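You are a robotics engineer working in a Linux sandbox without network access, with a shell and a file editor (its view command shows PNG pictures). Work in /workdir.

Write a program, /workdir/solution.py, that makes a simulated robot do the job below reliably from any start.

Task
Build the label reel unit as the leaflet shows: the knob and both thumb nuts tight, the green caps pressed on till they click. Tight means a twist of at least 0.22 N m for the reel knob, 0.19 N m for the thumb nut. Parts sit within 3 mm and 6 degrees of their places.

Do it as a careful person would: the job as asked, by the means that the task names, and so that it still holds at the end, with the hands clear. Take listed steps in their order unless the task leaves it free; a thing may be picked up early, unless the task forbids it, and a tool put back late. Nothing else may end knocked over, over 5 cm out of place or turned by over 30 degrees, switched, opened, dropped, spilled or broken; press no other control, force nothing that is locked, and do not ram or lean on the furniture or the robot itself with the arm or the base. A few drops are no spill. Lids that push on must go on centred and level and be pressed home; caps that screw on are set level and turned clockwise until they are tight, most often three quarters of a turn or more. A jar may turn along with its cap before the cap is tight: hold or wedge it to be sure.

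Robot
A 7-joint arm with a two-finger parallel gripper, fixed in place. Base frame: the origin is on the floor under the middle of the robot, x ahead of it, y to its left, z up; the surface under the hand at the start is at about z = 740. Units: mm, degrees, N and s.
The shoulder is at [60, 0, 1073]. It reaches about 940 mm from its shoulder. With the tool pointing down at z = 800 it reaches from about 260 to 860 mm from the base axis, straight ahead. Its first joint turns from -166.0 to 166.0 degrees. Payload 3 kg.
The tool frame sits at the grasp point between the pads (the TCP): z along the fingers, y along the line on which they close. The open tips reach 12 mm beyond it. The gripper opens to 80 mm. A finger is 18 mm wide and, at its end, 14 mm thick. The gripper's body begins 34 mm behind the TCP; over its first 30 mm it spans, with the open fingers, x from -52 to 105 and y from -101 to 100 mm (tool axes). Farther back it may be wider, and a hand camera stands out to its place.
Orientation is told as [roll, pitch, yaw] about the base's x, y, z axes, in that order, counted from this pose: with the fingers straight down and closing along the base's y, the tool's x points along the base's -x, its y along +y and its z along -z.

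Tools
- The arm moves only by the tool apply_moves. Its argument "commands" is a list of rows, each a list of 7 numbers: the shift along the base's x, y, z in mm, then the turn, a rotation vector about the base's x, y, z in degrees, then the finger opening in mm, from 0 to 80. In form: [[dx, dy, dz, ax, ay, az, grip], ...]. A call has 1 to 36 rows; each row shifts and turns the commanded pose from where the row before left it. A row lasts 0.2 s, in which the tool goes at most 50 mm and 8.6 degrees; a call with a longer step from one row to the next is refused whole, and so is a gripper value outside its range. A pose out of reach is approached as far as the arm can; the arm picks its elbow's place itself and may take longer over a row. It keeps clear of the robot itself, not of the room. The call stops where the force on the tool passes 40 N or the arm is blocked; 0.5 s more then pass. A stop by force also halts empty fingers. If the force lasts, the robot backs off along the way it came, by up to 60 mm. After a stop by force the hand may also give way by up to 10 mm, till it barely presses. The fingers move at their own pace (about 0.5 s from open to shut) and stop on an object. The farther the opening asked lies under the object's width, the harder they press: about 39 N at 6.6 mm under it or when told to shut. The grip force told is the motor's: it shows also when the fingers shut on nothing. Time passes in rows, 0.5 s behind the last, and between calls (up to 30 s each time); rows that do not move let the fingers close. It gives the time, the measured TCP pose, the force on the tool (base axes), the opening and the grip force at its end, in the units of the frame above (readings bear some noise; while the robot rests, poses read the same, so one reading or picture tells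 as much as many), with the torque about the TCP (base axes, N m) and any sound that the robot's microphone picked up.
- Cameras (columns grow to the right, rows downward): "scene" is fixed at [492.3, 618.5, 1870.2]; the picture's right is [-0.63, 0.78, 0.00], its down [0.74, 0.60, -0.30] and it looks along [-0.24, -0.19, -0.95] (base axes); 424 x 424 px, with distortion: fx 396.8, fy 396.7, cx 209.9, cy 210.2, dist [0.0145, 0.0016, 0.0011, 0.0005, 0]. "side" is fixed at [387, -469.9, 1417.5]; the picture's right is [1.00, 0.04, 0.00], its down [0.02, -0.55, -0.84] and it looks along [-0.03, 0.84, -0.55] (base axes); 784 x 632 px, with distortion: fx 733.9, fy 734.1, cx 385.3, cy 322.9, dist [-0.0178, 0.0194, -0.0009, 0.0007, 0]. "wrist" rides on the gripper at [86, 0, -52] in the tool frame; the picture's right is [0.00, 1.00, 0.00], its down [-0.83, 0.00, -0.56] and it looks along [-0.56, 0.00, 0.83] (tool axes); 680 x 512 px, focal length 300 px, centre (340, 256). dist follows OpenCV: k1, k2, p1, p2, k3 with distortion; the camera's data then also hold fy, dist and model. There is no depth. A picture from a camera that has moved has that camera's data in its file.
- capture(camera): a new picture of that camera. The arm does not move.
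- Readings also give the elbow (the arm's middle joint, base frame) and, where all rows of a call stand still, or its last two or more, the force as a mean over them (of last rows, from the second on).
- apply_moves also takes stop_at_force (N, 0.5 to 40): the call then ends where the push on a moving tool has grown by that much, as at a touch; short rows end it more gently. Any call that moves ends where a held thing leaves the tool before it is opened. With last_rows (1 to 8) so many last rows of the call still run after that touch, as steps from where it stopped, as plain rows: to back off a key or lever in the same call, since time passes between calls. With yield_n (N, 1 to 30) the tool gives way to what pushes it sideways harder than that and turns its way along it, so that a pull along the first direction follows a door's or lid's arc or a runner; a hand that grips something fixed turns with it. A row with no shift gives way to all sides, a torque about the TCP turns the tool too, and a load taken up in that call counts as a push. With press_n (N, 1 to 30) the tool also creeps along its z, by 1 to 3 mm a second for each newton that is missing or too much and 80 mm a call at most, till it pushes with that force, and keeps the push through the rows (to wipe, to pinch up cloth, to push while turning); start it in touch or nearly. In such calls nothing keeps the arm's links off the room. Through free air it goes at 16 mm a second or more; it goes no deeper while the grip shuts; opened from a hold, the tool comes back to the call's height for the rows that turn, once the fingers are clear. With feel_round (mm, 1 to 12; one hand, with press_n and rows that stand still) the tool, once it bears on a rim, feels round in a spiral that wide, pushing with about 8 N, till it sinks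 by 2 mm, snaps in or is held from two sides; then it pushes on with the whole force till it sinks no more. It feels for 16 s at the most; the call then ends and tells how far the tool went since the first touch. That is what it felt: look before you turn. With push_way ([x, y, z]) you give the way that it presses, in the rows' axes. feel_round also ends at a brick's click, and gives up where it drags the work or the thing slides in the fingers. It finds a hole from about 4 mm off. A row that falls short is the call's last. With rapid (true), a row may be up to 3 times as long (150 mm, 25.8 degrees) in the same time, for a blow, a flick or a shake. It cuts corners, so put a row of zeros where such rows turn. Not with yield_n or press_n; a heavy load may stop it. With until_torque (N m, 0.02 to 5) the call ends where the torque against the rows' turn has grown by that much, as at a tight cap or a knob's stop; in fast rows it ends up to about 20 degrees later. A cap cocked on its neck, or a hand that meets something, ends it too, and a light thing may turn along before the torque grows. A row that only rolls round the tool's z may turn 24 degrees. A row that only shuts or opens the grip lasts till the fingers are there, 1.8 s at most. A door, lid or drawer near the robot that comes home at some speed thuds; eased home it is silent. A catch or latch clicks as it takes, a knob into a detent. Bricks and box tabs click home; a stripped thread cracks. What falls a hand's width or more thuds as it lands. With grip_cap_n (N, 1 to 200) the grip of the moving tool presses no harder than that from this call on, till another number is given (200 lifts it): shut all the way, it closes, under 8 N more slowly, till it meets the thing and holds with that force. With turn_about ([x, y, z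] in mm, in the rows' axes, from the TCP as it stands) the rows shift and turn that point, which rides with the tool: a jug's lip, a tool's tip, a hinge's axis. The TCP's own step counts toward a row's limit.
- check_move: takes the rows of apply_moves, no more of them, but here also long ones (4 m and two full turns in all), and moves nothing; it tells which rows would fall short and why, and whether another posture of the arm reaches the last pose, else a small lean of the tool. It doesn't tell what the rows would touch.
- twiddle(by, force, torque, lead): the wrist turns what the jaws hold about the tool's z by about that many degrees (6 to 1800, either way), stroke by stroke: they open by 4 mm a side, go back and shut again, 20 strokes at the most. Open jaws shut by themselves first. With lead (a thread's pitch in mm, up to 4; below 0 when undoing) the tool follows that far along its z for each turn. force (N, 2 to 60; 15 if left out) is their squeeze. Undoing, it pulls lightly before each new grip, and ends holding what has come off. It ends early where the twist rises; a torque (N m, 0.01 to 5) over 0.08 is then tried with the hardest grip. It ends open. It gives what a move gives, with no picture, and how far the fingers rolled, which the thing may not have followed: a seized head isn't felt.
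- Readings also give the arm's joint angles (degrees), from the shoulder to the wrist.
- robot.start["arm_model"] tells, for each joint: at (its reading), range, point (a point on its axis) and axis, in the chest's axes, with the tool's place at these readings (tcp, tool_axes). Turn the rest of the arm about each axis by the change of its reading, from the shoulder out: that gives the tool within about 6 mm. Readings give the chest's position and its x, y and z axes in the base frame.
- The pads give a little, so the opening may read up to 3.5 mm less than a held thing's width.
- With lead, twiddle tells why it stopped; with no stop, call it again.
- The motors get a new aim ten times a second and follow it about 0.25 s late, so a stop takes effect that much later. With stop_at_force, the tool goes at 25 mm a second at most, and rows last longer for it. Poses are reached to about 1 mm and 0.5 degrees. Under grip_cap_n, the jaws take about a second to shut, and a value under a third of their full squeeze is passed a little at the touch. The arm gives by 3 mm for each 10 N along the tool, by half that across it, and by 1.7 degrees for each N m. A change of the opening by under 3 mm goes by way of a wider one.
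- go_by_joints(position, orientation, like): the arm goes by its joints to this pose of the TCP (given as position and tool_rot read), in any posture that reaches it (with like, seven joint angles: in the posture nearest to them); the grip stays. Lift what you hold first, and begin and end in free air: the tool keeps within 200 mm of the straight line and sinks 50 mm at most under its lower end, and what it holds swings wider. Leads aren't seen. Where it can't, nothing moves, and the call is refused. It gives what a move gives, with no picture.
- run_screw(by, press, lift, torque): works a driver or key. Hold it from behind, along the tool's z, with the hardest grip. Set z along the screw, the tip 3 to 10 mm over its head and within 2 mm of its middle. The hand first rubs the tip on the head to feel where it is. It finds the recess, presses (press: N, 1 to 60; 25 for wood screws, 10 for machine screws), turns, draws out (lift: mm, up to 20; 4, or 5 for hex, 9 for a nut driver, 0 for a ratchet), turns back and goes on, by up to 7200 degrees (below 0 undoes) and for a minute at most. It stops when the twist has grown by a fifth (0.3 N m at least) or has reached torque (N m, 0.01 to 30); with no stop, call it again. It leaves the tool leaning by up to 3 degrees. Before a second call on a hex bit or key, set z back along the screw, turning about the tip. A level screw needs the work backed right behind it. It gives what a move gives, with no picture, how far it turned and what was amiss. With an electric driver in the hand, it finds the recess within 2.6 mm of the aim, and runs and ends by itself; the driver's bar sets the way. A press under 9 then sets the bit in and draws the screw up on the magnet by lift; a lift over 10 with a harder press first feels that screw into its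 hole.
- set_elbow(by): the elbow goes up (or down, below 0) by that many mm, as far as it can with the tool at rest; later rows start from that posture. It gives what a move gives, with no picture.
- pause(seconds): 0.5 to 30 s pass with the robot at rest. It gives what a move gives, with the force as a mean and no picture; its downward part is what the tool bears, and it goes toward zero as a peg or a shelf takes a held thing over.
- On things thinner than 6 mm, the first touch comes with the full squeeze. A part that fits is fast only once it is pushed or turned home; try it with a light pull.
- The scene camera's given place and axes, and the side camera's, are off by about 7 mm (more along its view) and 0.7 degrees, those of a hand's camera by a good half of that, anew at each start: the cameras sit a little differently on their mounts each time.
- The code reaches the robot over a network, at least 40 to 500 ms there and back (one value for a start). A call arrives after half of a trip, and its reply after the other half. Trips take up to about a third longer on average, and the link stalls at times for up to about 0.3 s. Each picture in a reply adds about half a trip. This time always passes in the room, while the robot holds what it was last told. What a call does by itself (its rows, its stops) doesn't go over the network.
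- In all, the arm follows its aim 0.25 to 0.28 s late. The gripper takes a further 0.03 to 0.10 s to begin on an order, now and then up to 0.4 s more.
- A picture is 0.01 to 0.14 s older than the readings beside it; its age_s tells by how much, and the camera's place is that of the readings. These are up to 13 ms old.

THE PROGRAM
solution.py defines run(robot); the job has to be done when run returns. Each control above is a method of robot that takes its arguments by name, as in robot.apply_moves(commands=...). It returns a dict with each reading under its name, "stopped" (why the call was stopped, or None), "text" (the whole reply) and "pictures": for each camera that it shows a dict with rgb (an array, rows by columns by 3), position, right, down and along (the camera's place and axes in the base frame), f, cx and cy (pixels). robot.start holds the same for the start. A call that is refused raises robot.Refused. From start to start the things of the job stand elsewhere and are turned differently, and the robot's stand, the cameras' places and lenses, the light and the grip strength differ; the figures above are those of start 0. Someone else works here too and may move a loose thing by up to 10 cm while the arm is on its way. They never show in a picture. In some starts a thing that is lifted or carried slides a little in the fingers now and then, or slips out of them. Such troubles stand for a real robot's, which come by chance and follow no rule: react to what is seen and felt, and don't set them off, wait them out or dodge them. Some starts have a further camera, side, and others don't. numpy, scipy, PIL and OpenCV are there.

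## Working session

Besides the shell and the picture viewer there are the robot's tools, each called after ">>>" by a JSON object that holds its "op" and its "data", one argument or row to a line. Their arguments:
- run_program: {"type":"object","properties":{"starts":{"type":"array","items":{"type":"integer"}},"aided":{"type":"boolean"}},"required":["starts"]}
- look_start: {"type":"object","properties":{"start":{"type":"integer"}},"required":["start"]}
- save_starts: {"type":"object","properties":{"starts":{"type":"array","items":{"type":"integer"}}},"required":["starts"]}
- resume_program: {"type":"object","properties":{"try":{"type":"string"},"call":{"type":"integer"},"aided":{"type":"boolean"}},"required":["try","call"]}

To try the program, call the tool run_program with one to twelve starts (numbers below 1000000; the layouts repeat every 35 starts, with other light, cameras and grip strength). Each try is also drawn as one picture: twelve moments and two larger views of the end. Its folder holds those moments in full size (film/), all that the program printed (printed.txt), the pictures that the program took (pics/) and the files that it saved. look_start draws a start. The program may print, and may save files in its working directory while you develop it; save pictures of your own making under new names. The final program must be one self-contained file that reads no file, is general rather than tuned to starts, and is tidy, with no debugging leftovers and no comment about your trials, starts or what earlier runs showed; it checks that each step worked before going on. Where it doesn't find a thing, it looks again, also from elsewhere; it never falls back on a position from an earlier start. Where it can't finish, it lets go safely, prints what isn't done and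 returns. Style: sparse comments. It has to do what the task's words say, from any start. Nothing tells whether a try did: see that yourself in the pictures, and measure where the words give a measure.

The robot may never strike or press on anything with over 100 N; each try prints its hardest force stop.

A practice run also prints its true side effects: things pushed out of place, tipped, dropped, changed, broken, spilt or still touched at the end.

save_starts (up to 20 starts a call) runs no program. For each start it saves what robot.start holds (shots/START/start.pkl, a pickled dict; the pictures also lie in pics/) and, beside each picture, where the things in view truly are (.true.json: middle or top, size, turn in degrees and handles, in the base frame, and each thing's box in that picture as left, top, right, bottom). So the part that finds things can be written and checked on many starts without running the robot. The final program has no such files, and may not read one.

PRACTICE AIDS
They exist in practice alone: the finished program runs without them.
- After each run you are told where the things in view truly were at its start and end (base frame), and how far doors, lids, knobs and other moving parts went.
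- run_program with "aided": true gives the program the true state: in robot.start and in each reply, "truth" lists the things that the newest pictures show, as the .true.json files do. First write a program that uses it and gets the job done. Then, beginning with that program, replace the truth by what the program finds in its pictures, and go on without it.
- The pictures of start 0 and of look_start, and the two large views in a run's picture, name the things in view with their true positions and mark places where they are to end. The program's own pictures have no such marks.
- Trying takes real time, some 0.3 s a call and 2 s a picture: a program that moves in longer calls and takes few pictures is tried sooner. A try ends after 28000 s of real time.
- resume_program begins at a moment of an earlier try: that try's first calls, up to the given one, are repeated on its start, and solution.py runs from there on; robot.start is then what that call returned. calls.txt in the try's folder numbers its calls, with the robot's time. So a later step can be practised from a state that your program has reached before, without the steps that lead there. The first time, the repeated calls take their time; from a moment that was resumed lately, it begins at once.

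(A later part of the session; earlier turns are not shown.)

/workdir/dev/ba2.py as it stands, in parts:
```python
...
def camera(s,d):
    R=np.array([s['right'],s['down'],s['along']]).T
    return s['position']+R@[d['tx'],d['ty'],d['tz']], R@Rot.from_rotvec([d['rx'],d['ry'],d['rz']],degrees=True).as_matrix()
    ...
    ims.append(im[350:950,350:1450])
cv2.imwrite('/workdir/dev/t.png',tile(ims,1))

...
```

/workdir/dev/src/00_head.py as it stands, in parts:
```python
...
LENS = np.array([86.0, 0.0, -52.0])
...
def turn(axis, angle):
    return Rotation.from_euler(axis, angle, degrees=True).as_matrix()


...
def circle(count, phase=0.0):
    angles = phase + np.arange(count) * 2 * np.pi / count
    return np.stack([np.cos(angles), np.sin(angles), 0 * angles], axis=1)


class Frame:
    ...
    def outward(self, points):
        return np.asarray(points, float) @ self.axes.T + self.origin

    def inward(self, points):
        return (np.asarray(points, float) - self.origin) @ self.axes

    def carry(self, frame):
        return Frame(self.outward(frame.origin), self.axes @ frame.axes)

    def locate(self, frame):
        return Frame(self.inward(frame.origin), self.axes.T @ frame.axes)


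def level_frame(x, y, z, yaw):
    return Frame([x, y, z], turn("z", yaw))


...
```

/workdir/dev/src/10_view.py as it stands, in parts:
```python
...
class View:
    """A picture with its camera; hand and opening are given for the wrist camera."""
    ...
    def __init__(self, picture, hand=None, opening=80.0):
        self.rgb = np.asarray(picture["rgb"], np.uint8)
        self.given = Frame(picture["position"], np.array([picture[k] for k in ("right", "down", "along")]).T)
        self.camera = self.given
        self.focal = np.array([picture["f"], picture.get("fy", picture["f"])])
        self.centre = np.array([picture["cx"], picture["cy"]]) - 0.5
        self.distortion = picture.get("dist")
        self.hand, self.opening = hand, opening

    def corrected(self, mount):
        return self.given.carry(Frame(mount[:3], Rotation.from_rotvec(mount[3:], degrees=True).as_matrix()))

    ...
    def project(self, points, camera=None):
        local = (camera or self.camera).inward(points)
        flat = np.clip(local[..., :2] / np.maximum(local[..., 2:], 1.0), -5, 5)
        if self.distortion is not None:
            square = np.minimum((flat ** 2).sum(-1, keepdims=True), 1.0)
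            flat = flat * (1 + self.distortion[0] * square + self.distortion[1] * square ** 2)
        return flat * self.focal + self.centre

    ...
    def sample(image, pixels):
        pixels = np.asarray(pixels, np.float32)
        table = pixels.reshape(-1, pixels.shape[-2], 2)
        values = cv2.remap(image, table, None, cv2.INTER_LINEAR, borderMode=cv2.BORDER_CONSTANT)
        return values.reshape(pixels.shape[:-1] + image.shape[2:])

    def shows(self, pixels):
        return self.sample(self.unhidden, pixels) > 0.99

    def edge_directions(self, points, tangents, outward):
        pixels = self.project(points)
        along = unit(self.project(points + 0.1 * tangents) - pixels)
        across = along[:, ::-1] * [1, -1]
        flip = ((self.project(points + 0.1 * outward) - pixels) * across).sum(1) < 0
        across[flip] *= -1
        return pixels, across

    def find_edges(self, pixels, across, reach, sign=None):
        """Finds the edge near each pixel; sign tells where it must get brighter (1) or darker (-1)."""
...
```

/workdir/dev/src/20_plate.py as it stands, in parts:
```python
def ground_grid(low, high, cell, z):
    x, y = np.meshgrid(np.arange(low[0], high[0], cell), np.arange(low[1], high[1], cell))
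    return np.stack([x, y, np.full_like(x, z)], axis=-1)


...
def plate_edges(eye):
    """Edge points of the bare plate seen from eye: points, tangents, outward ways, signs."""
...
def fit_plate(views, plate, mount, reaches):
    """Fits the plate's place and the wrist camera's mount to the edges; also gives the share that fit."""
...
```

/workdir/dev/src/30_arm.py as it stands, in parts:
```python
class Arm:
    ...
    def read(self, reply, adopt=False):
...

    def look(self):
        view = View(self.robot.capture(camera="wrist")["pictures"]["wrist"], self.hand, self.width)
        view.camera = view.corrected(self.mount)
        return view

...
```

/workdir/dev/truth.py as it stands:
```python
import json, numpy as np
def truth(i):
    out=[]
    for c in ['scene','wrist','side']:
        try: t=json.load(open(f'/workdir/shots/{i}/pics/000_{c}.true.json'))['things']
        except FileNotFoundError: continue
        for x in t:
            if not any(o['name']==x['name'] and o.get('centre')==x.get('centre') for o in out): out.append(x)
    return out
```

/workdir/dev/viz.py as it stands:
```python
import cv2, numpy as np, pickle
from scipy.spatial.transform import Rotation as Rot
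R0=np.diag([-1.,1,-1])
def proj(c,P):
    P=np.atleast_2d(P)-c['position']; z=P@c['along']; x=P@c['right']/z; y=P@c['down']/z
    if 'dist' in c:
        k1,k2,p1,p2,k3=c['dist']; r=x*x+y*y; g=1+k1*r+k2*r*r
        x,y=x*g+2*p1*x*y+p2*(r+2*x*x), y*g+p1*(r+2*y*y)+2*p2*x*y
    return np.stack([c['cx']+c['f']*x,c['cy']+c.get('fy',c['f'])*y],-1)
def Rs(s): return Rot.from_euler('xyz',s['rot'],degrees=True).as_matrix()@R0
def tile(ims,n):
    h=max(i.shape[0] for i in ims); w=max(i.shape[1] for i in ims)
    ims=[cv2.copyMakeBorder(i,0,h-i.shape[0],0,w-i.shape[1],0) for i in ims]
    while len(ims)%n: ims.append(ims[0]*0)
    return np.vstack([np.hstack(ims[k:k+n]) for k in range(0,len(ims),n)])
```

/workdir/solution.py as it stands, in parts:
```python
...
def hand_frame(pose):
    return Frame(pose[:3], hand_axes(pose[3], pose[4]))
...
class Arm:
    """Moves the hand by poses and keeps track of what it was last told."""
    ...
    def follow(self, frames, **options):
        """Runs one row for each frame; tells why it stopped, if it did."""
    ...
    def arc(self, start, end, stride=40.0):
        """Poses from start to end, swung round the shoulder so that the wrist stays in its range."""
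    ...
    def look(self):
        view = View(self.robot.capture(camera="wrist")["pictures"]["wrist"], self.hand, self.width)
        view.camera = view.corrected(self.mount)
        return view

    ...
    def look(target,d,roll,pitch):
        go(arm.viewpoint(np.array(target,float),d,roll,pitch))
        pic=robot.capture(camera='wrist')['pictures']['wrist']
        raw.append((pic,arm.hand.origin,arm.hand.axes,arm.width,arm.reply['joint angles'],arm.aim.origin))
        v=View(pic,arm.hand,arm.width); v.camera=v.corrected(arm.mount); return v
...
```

```bash
cd /workdir
cat > dev/load.py <<'E'
import sys,pickle,time,glob,os
sys.path.insert(0,'/workdir/dev')
exec(''.join(open(f).read() for f in sorted(glob.glob('/workdir/dev/src/*.py'))))
from truth import truth
from viz import tile
def load(path):
    d=pickle.load(open(path,'rb')); vs=[]
    for pic,o,a,w,*rest in d['raw']:
        v=View(pic,Frame(o,a),w); v.camera=v.corrected(d['mount']); v.rest=rest; vs.append(v)
    return vs,Frame(*d['plate']),d['mount']
SETS={int(p.split('start')[1].split('/')[0]):p for p in sorted(glob.glob('/workdir/runs/*/views.pkl'))}
SETS=dict(sorted(SETS.items()))
E
cat > dev/t_cal.py <<'E'
exec(open('/workdir/dev/load.py').read())
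np.set_printoptions(suppress=True,linewidth=200)
for i,p in SETS.items():
    vs,plate,m=load(p)
    S=[]
    for v in vs[:5]:
        P,T,O,sg=plate_edges(plate.inward(v.camera.origin)); px,ac=v.edge_directions(plate.outward(P),T@plate.axes.T,O@plate.axes.T)
        e,f,_=v.find_edges(px,ac,1.5,sg); S.append((v,P[f],e[f],ac[f]))
    def res(t,SS=S):
        fr=level_frame(*t[:4]); r=[]
        for v,P,e,a in SS:
            u=(v.project(fr.outward(P),v.corrected(t[4:10]))-v.centre)/v.focal
            u=u*(1+t[11]*(u**2).sum(1))[:,None]*(v.focal+t[10])+v.centre+t[12:14]
            r.append(((e-u)*a).sum(1))
        return np.concatenate(r)
    t0=np.array([*plate.origin,plate.yaw,*m,0,0,0,0]); c0=np.median(abs(res(t0)))
    f=least_squares(res,t0,loss='soft_l1',f_scale=.3)
    per=[]
    for s in S:
        g=least_squares(lambda q:res(np.r_[q,f.x[4:]],[s]),f.x[:4],loss='soft_l1',f_scale=.3); per.append(g.x[:3]-f.x[:3])
    gm=[v.hand.locate(v.given) for v in vs]
    print(i,round(c0,3),round(np.median(abs(f.fun)),3),np.round(f.x[2:4],2),np.round(f.x[10:],3),np.round(np.abs(per).max(0),2),np.round(gm[0].origin,1),np.round(np.std([g.origin for g in gm],0),2))
ims=[]
for i,k in ((2,7),(7,5),(9,8),(19,6),(25,7),(16,8)):
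    ims.append(load(SETS[i])[0][k].rgb[::-1,::-1,::-1])
cv2.imwrite('/workdir/dev/t.png',tile(ims,3))
E
python3 dev/t_cal.py
```

```text
2 0.17 0.163 [759.94 -44.76] [-1.15  -0.006  0.668  0.002] [0.15 0.18 0.51] [ 87.1   0.9 -52.3] [0.74 0.69 0.44]
4 0.184 0.173 [760.13 -90.31] [1.018 0.004 0.259 1.031] [0.13 0.11 0.22] [ 87.2   0.5 -51.8] [0.6  0.6  0.35]
7 0.173 0.172 [760.59 -90.25] [-0.94  -0.001 -0.298 -0.759] [0.16 0.09 0.45] [ 86.2   0.8 -52.5] [0.47 0.49 0.19]
9 0.189 0.176 [761.5   -0.29] [ 0.174 -0.    -0.824 -0.677] [0.22 0.22 0.32] [ 87.3   0.7 -51.8] [0.66 0.47 0.33]
14 0.158 0.159 [761.04 -44.93] [-0.129 -0.003 -0.513 -0.175] [0.1  0.08 0.19] [ 87.1   0.8 -52. ] [0.48 0.65 0.37]
16 0.192 0.197 [760.95 -45.02] [-0.51  -0.001  0.109 -0.405] [0.31 0.3  0.52] [ 87.    0.6 -51.9] [0.52 0.52 0.27]
19 0.301 0.266 [759.67 -90.05] [-0.026 -0.004  2.186 -1.466] [0.24 0.12 0.41] [ 87.2   0.8 -51.2] [0.61 0.63 0.45]
25 0.14 0.135 [760.36 -44.91] [ 1.005 -0.     0.037  0.229] [0.1  0.04 0.15] [ 86.8  -0.7 -51.6] [0.38 0.65 0.34]
26 0.15 0.153 [759.89 -44.98] [ 0.511 -0.001 -0.246 -0.711] [0.13 0.05 0.33] [ 86.7  -0.3 -52.3] [0.45 0.79 0.34]
27 0.159 0.158 [760.97 -44.94] [-0.149 -0.006  0.209  0.718] [0.11 0.12 0.31] [ 85.8   1.  -52.8] [0.66 0.71 0.31]
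```

View /workdir/dev/t.png

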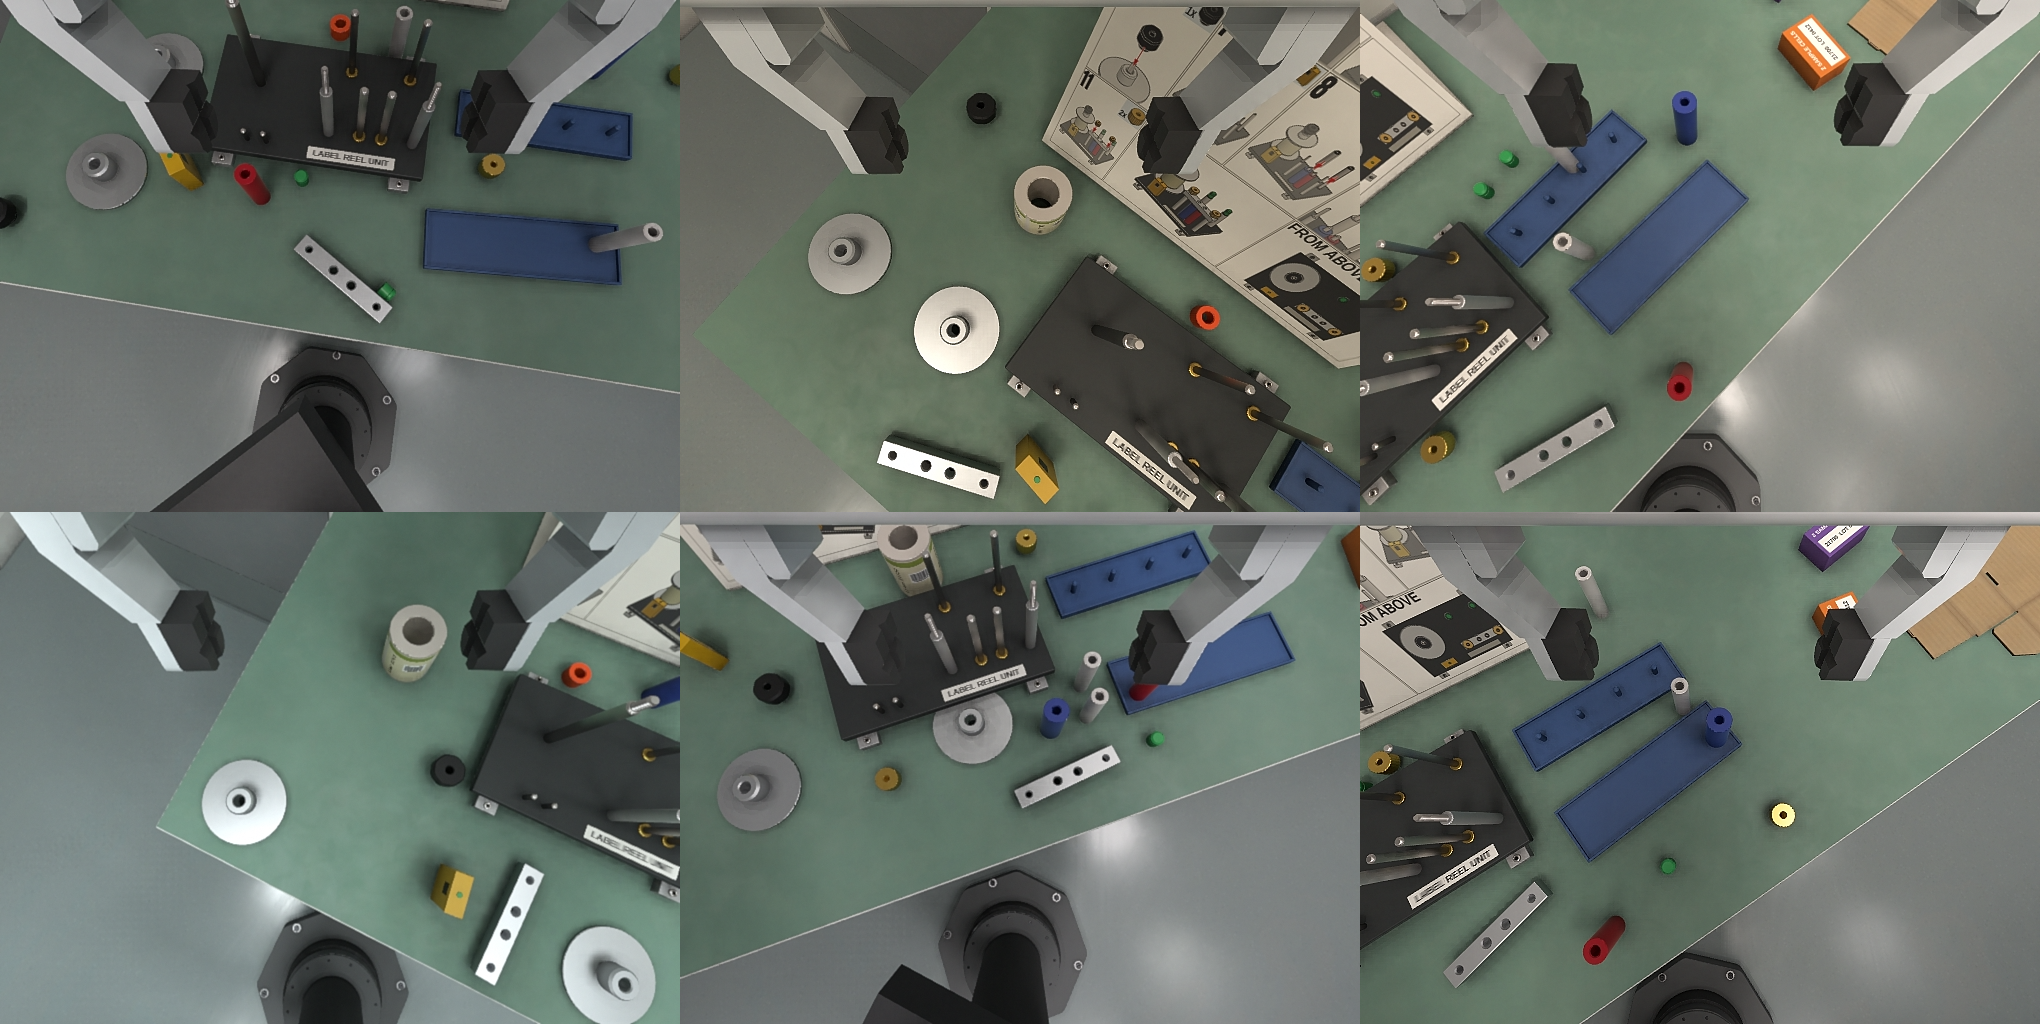

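```bash
cd /workdir
cat dev/src/*.py > solution.py; cat >> solution.py <<'E'
def run(robot):
    arm=Arm(robot)
    np.set_printoptions(suppress=True,linewidth=200,precision=2)
    def go(pose): arm.follow([hand_frame(p) for p in arm.arc(arm.pose,np.array(pose,float))])
    def m(v): 
        f=arm.hand.locate(v.given); return np.r_[f.origin,Rotation.from_matrix(f.axes).as_euler('xyz',degrees=True)]
    for pose in ([400,300,1000,0,0],[500,100,900,60,20],[600,0,950,150,0],[450,-100,850,-60,0],[450,-100,830,-60,0],[650,100,900,0,0],[350,0,900,0,10]):
        go(pose); a=arm.hand.origin; v=arm.look(); m1=m(v)
        arm.read(robot.pause(seconds=.5)); m2=m(v); v=arm.look()
        print(arm.hand.origin-a,m1[:3],m2[:3],m(v))
E
```

```text
(no output)
```

>>> {"op": "run_program", "data": {
  "starts": [9]
}}

```text
start 9: the program ran to its end; ended at 33 s after 28 calls; force stops 0; side effects: none; picture: runs/007_start9/film.png
truly, at the start (base frame, mm): spacer collar middle [170.0, 710.0, 747.0], turned -8.0 degrees; reel flange middle [-17.0, 647.0, 751.0], turned 172.0 degrees; reel flange middle [-92.0, 433.0, 751.0], turned -159.0 degrees; small label roll middle [47.0, 531.0, 770.0], turned 138.0 degrees; label sensor middle [-23.0, 803.0, 763.0], turned -73.0 degrees; drive roller middle [619.0, 590.0, 772.0], turned 60.0 degrees; pressure roller middle [420.0, 395.0, 772.0], turned 150.0 degrees; guide roller middle [493.0, 657.0, 777.0], turned 174.0 degrees; guide roller middle [434.0, 568.0, 772.0], turned -134.0 degrees; bearing bar middle [280.0, 435.0, 747.0], turned 164.0 degrees; reel knob middle [-111.0, 598.0, 750.0], turned 96.0 degrees; thumb nut middle [258.0, 713.0, 748.0], turned 33.0 degrees; thumb nut middle [196.0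, 521.0, 748.0], turned 12.0 degrees; shaft cap middle [445.0, 716.0, 748.0], turned -100.0 degrees; shaft cap middle [399.0, 706.0, 748.0], turned 33.0 degrees
truly, at the end (base frame, mm): spacer collar middle [170.0, 710.0, 747.0], turned -8.0 degrees; reel flange middle [-17.0, 647.0, 751.0], turned 172.0 degrees; reel flange middle [-92.0, 433.0, 751.0], turned -159.0 degrees; small label roll middle [47.0, 531.0, 770.0], turned 138.0 degrees; label sensor middle [-23.0, 803.0, 763.0], turned -73.0 degrees; drive roller middle [619.0, 590.0, 772.0], turned 60.0 degrees; pressure roller middle [420.0, 395.0, 772.0], turned 150.0 degrees; guide roller middle [493.0, 657.0, 777.0], turned 174.0 degrees; guide roller middle [434.0, 568.0, 772.0], turned -134.0 degrees; bearing bar middle [280.0, 435.0, 747.0], turned 164.0 degrees; reel knob middle [-111.0, 598.0, 750.0], turned 96.0 degrees; thumb nut middle [258.0, 713.0, 748.0], turned 33.0 degrees; thumb nut middle [196.0, 521.0, 748.0], turned 12.0 degrees; shaft cap middle [445.0, 716.0, 748.0], turned -100.0 degrees; shaft cap middle [399.0, 706.0, 748.0], turned 33.0 degrees
[-0.2  0.2 -0.2] [ 87.2   -0.31 -52.3 ] [ 87.    -0.75 -52.5 ] [ 87.2   -0.45 -52.3  -34.24  -0.06  90.05]
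[0.  0.4 0. ] [ 86.91   0.38 -51.68] [ 87.23  -0.02 -51.56] [ 87.12   0.3  -51.71 -34.22   0.03  90.1 ]
[-0.1 -0.1  0.1] [ 86.02   1.32 -52.31] [ 86.06   1.03 -52.2 ] [ 85.97   1.08 -52.4  -34.15   0.07  90.12]
[0.3 0.  0.2] [ 86.12  -1.07 -52.15] [ 86.27  -1.03 -51.95] [ 86.18  -1.08 -52.15 -34.26   0.01  90.09]
[-0.2  0.2 -0.9] [ 86.41  -0.97 -52.35] [ 86.13  -0.99 -53.25] [ 86.58  -0.96 -52.35 -34.29  -0.02  90.12]
[-0.4  0.3  0.2] [ 87.2  -0.6 -52.3] [ 86.8  -0.9 -52.1] [ 87.2   -0.6  -52.5  -34.17  -0.04  90.15]
[ 0.3  0.1 -0.1] [ 87.1   -0.77 -52.44] [ 87.59  -0.87 -52.18] [ 87.    -0.77 -52.29 -34.24  -0.03  90.09]
```

```bash
cd /workdir
python3 - <<'E'
p='/workdir/dev/src/10_view.py'; s=open(p).read()
s=s.replace('''        self.given = Frame(picture["position"], np.array([picture[k] for k in ("right", "down", "along")]).T)
''','''        origin = picture["position"] if hand is None else hand.outward(LENS)
        self.given = Frame(origin, np.array([picture[k] for k in ("right", "down", "along")]).T)
''')
open(p,'w').write(s)
p='/workdir/dev/src/30_arm.py'; s=open(p).read()
s=s.replace('''    def look(self):
''','''    def rest(self, seconds=0.5):
        self.read(self.robot.pause(seconds=seconds))

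    def look(self):
        self.rest()
''')
open(p,'w').write(s)
p='/workdir/dev/load.py'; s=open(p).read()
s=s.replace("    return vs,Frame(*d['plate']),d['mount']","""    plate,m=Frame(*d['plate']),d['mount']
    if '/006_' in path:
        plate,m,_=fit_plate(vs[:5],plate,m,(3,2,1.5))
        for v in vs: v.camera=v.corrected(m)
    return vs,plate,m""")
open(p,'w').write(s)
E
cat > dev/t_col.py <<'E'
exec(open('/workdir/dev/load.py').read())
import collections
np.set_printoptions(suppress=True,linewidth=200,precision=2)
D=collections.defaultdict(list); rng=np.random.default_rng(0)
for i,p in SETS.items():
    vs,plate,m=load(p)
    g=plate.outward(ground_grid((-300,-230),(400,100),8,-20).reshape(-1,3)); L=[]
    for v in vs:
        u=v.project(g); L.append(np.log(v.sample(v.linear,u)[v.shows(u)]+.002))
    ref=np.median(np.concatenate(L),0)
    print(i,plate.origin[2].round(2),ref,np.array([np.median(l[:,1]) for l in L])-ref[1])
    def add(n,P):
        for v in vs:
            u=v.project(P); D[n].append(np.log(v.sample(v.linear,u)[v.shows(u)]+.002)-ref)
    add('table',g[::20]); add('plate',plate.outward(rng.uniform([-60,-30,0],[0,60,0],(20,3))))
    for t in truth(i):
        P=rng.uniform(-1,1,(40,3))*np.array(t['size'])*[.3,.3,.4]
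        if 'flange' in t['name']: P[:,2]=-9
        add(t['name'].split()[-2 if 'roller' in t['name'] else -1],P@turn('z',t['yaw']).T+t['centre'])
im=np.full((900,1500,3),255,np.uint8)
for n,l in D.items():
    l=np.concatenate(l); f=np.c_[l[:,0]-l[:,1],l[:,2]-l[:,1],l.mean(1)]
    print(n,len(l),*np.percentile(f,[12,50,88],axis=0).T)
    for a,q in list(zip(l,f))[::max(1,len(l)//700)]:
        c=tuple(int(x) for x in np.clip(np.exp((a+[-2.4,-1.8,-2.2])/2.2)*255,0,230)[::-1])
        cv2.circle(im,(int(300+q[0]*110),int(400-q[1]*130)),2,c,-1); cv2.circle(im,(int(1100+q[0]*110),int(400-q[2]*110)),2,c,-1)
cv2.imwrite('/workdir/dev/t.png',im)
E
python3 dev/t_col.py
```

```text
2 759.46 [-2.67 -2.32 -2.46] [ 0.1  -0.1  -0.16 -0.15  0.11  0.11  0.1   0.04 -0.06 -0.18]
4 759.27 [-2.63 -2.28 -2.46] [ 0.1   0.08 -0.19  0.08 -0.07  0.01  0.23  0.02 -0.15 -0.04]
7 760.26 [-2.4  -2.12 -2.37] [ 0.3   0.1  -0.32  0.06 -0.03  0.09  0.22  0.02 -0.12 -0.27]
9 760.95 [-2.13 -1.86 -2.08] [ 0.19 -0.09 -0.23 -0.02 -0.05  0.08  0.09  0.1  -0.11 -0.22]
14 759.61 [-1.99 -1.67 -1.93] [ 0.08 -0.15 -0.17  0.04  0.07  0.12  0.04  0.19 -0.03 -0.13]
16 760.28 [-2.28 -1.96 -2.15] [ 0.24 -0.02 -0.29 -0.09  0.14  0.18  0.21  0.2  -0.23 -0.3 ]
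19 759.3 [-2.21 -1.72 -1.84] [ 0.16 -0.13 -0.18 -0.08  0.11  0.07  0.1   0.11 -0.19 -0.16]
25 761.12 [-2.39 -2.02 -2.13] [ 0.13 -0.06 -0.12  0.3  -0.18 -0.09  0.39  0.07 -0.25 -0.17]
26 761.33 [-2.22 -1.78 -1.87] [ 0.02 -0.14 -0.09  0.01 -0.04  0.12 -0.02  0.27 -0.11 -0.13]
27 760.52 [-2.48 -2.09 -2.28] [ 0.17 -0.06 -0.02 -0.05  0.06 -0.06  0.02  0.07  0.06 -0.3 ]
table 13275 [-0.07 -0.01  0.36] [-0.16 -0.1   0.17] [-1.43 -0.04  0.48]
plate 1848 [0.3  0.33 0.37] [0.05 0.09 0.13] [-1.64 -1.35 -1.01]
collar 2822 [1.59 2.48 3.04] [-1.18 -0.86 -0.15] [-2.57 -1.03 -0.07]
flange 4980 [0.34 0.37 0.39] [0.09 0.12 0.16] [-0.18  0.69  1.67]
roll 2683 [0.31 0.49 0.55] [-0.38 -0.08  0.02] [-1.41  0.26  1.18]
sensor 2269 [0.77 0.88 0.93] [-3.14 -2.41 -1.53] [-1.35 -0.31  0.61]
drive 2231 [-0.24 -0.16  0.07] [1.14 1.45 1.66] [-2.13 -1.59 -0.43]
pressure 2063 [2.41 3.12 3.59] [0.12 0.34 0.55] [-2.58 -2.08 -0.94]
guide 4849 [0.3  0.37 0.43] [-0.01  0.06  0.14] [-0.54  0.08  0.79]
bar 3264 [0.31 0.37 0.4 ] [0.09 0.13 0.17] [-0.7   1.3   1.94]
knob 2062 [0.3  0.37 0.42] [0.04 0.1  0.15] [-3.38 -2.29 -1.72]
nut 5461 [0.42 0.78 0.88] [-1.77 -1.41 -0.88] [-1.83  0.15  1.26]
cap 4934 [-1.71 -1.44 -0.92] [-1.2  -1.06 -0.8 ] [-1.96 -0.47  0.14]
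tray 1135 [-0.2 -0.1  0. ] [0.75 0.86 0.93] [-0.47 -0.25  0.14]
```

View /workdir/dev/t.png

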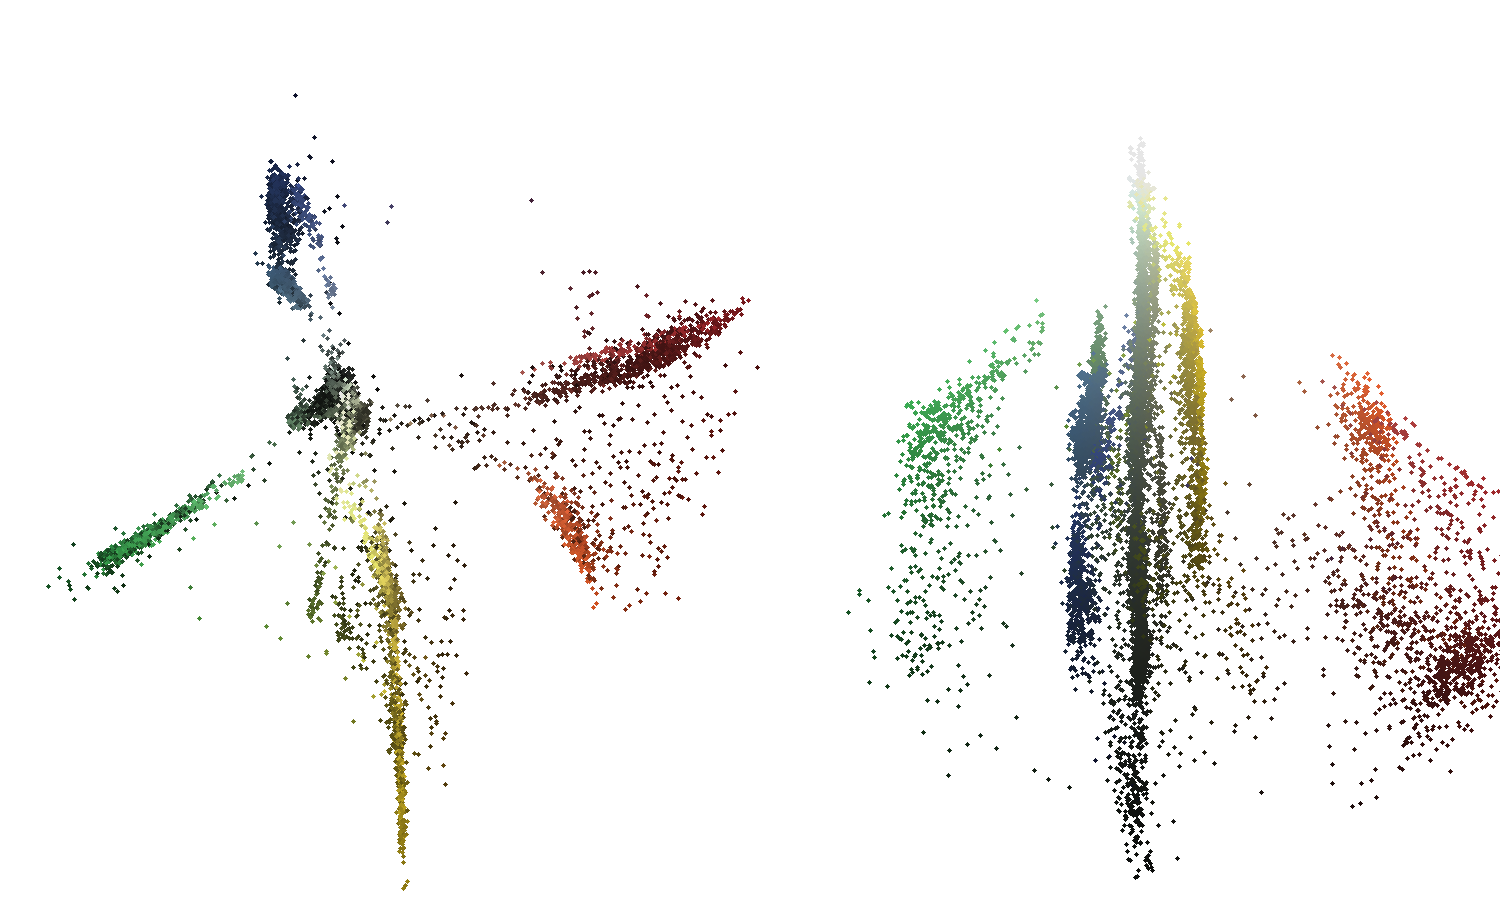

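```bash
cd /workdir
cat > dev/t_misc.py <<'E'
exec(open('/workdir/dev/load.py').read())
import json
np.set_printoptions(suppress=True,linewidth=200,precision=1)
c=json.load(open('/workdir/runs/003_start0/pics/007_wrist.json')); v=View(dict(c,rgb=np.zeros((512,680,3)))); v.camera=v.corrected(np.array([-2.7,-1.5,-.86,.17,-.27,.1]))
U=np.array([(586,92),(98,71),(19,469),(641,469)]); pl=level_frame(314.5,484.3,740,-45)
def r(t):
    w,h,a=t[3:]; P=np.array([[-w/2,0,2],[w/2,0,2],[w/2,h*np.cos(a),2+h*np.sin(a)],[-w/2,h*np.cos(a),2+h*np.sin(a)]])
    return (v.project(pl.carry(level_frame(t[0],t[1],0,t[2])).outward(P))-U).ravel()
f=least_squares(r,[0,200,0,420,300,.9]); print(f.x,np.degrees(f.x[5]),f.fun)
ims=[]
for i,p in SETS.items():
    vs,plate,m=load(p)
    G=plate.outward(ground_grid((-500,-300),(700,420),2.,-20)); A=[]
    for v in vs:
        u=v.project(G); a=v.sample(v.rgb,u).astype(float); a[~v.shows(u)]=np.nan; A.append(a)
    im=np.nan_to_num(np.nanmedian(A,0)).astype(np.uint8)[::-1,:,::-1]; ims.append(im)
    Q=plate.inward([t['centre'] for t in truth(i) if 'tray' not in t['name']]); print(i,Q.min(0)[:2],Q.max(0)[:2])
cv2.imwrite('/workdir/dev/t.png',tile(ims[:9],3))
E
python3 dev/t_misc.py 2>/dev/null; grep -h -o '"name": "roller tray[^}]*' -r shots runs/*/pics 2>/dev/null | head -2
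```

```text
[ 18.3 179.3  -2.7 427.3 304.1   1. ] 59.683968043165045 [-0.7  0.3 -0.7 -0.3  0.5 -1.7  0.5  1.8]
2 [-342.7 -206.9] [435.2 116.8]
4 [-331.7 -210.6] [369.6 166.4]
7 [-348.7 -194.5] [432.2 189.4]
9 [-341.2 -218. ] [388.8 188.8]
14 [-394.  -216.3] [450.2 147.9]
16 [-360.4 -224.4] [375.1 137.4]
19 [-349.  -217.3] [439.6 208.8]
25 [-390.2 -197.5] [254.6 182.3]
26 [-369.3 -219.3] [414.1 143.3]
27 [-342.6 -220. ] [336.4 195.9]
```

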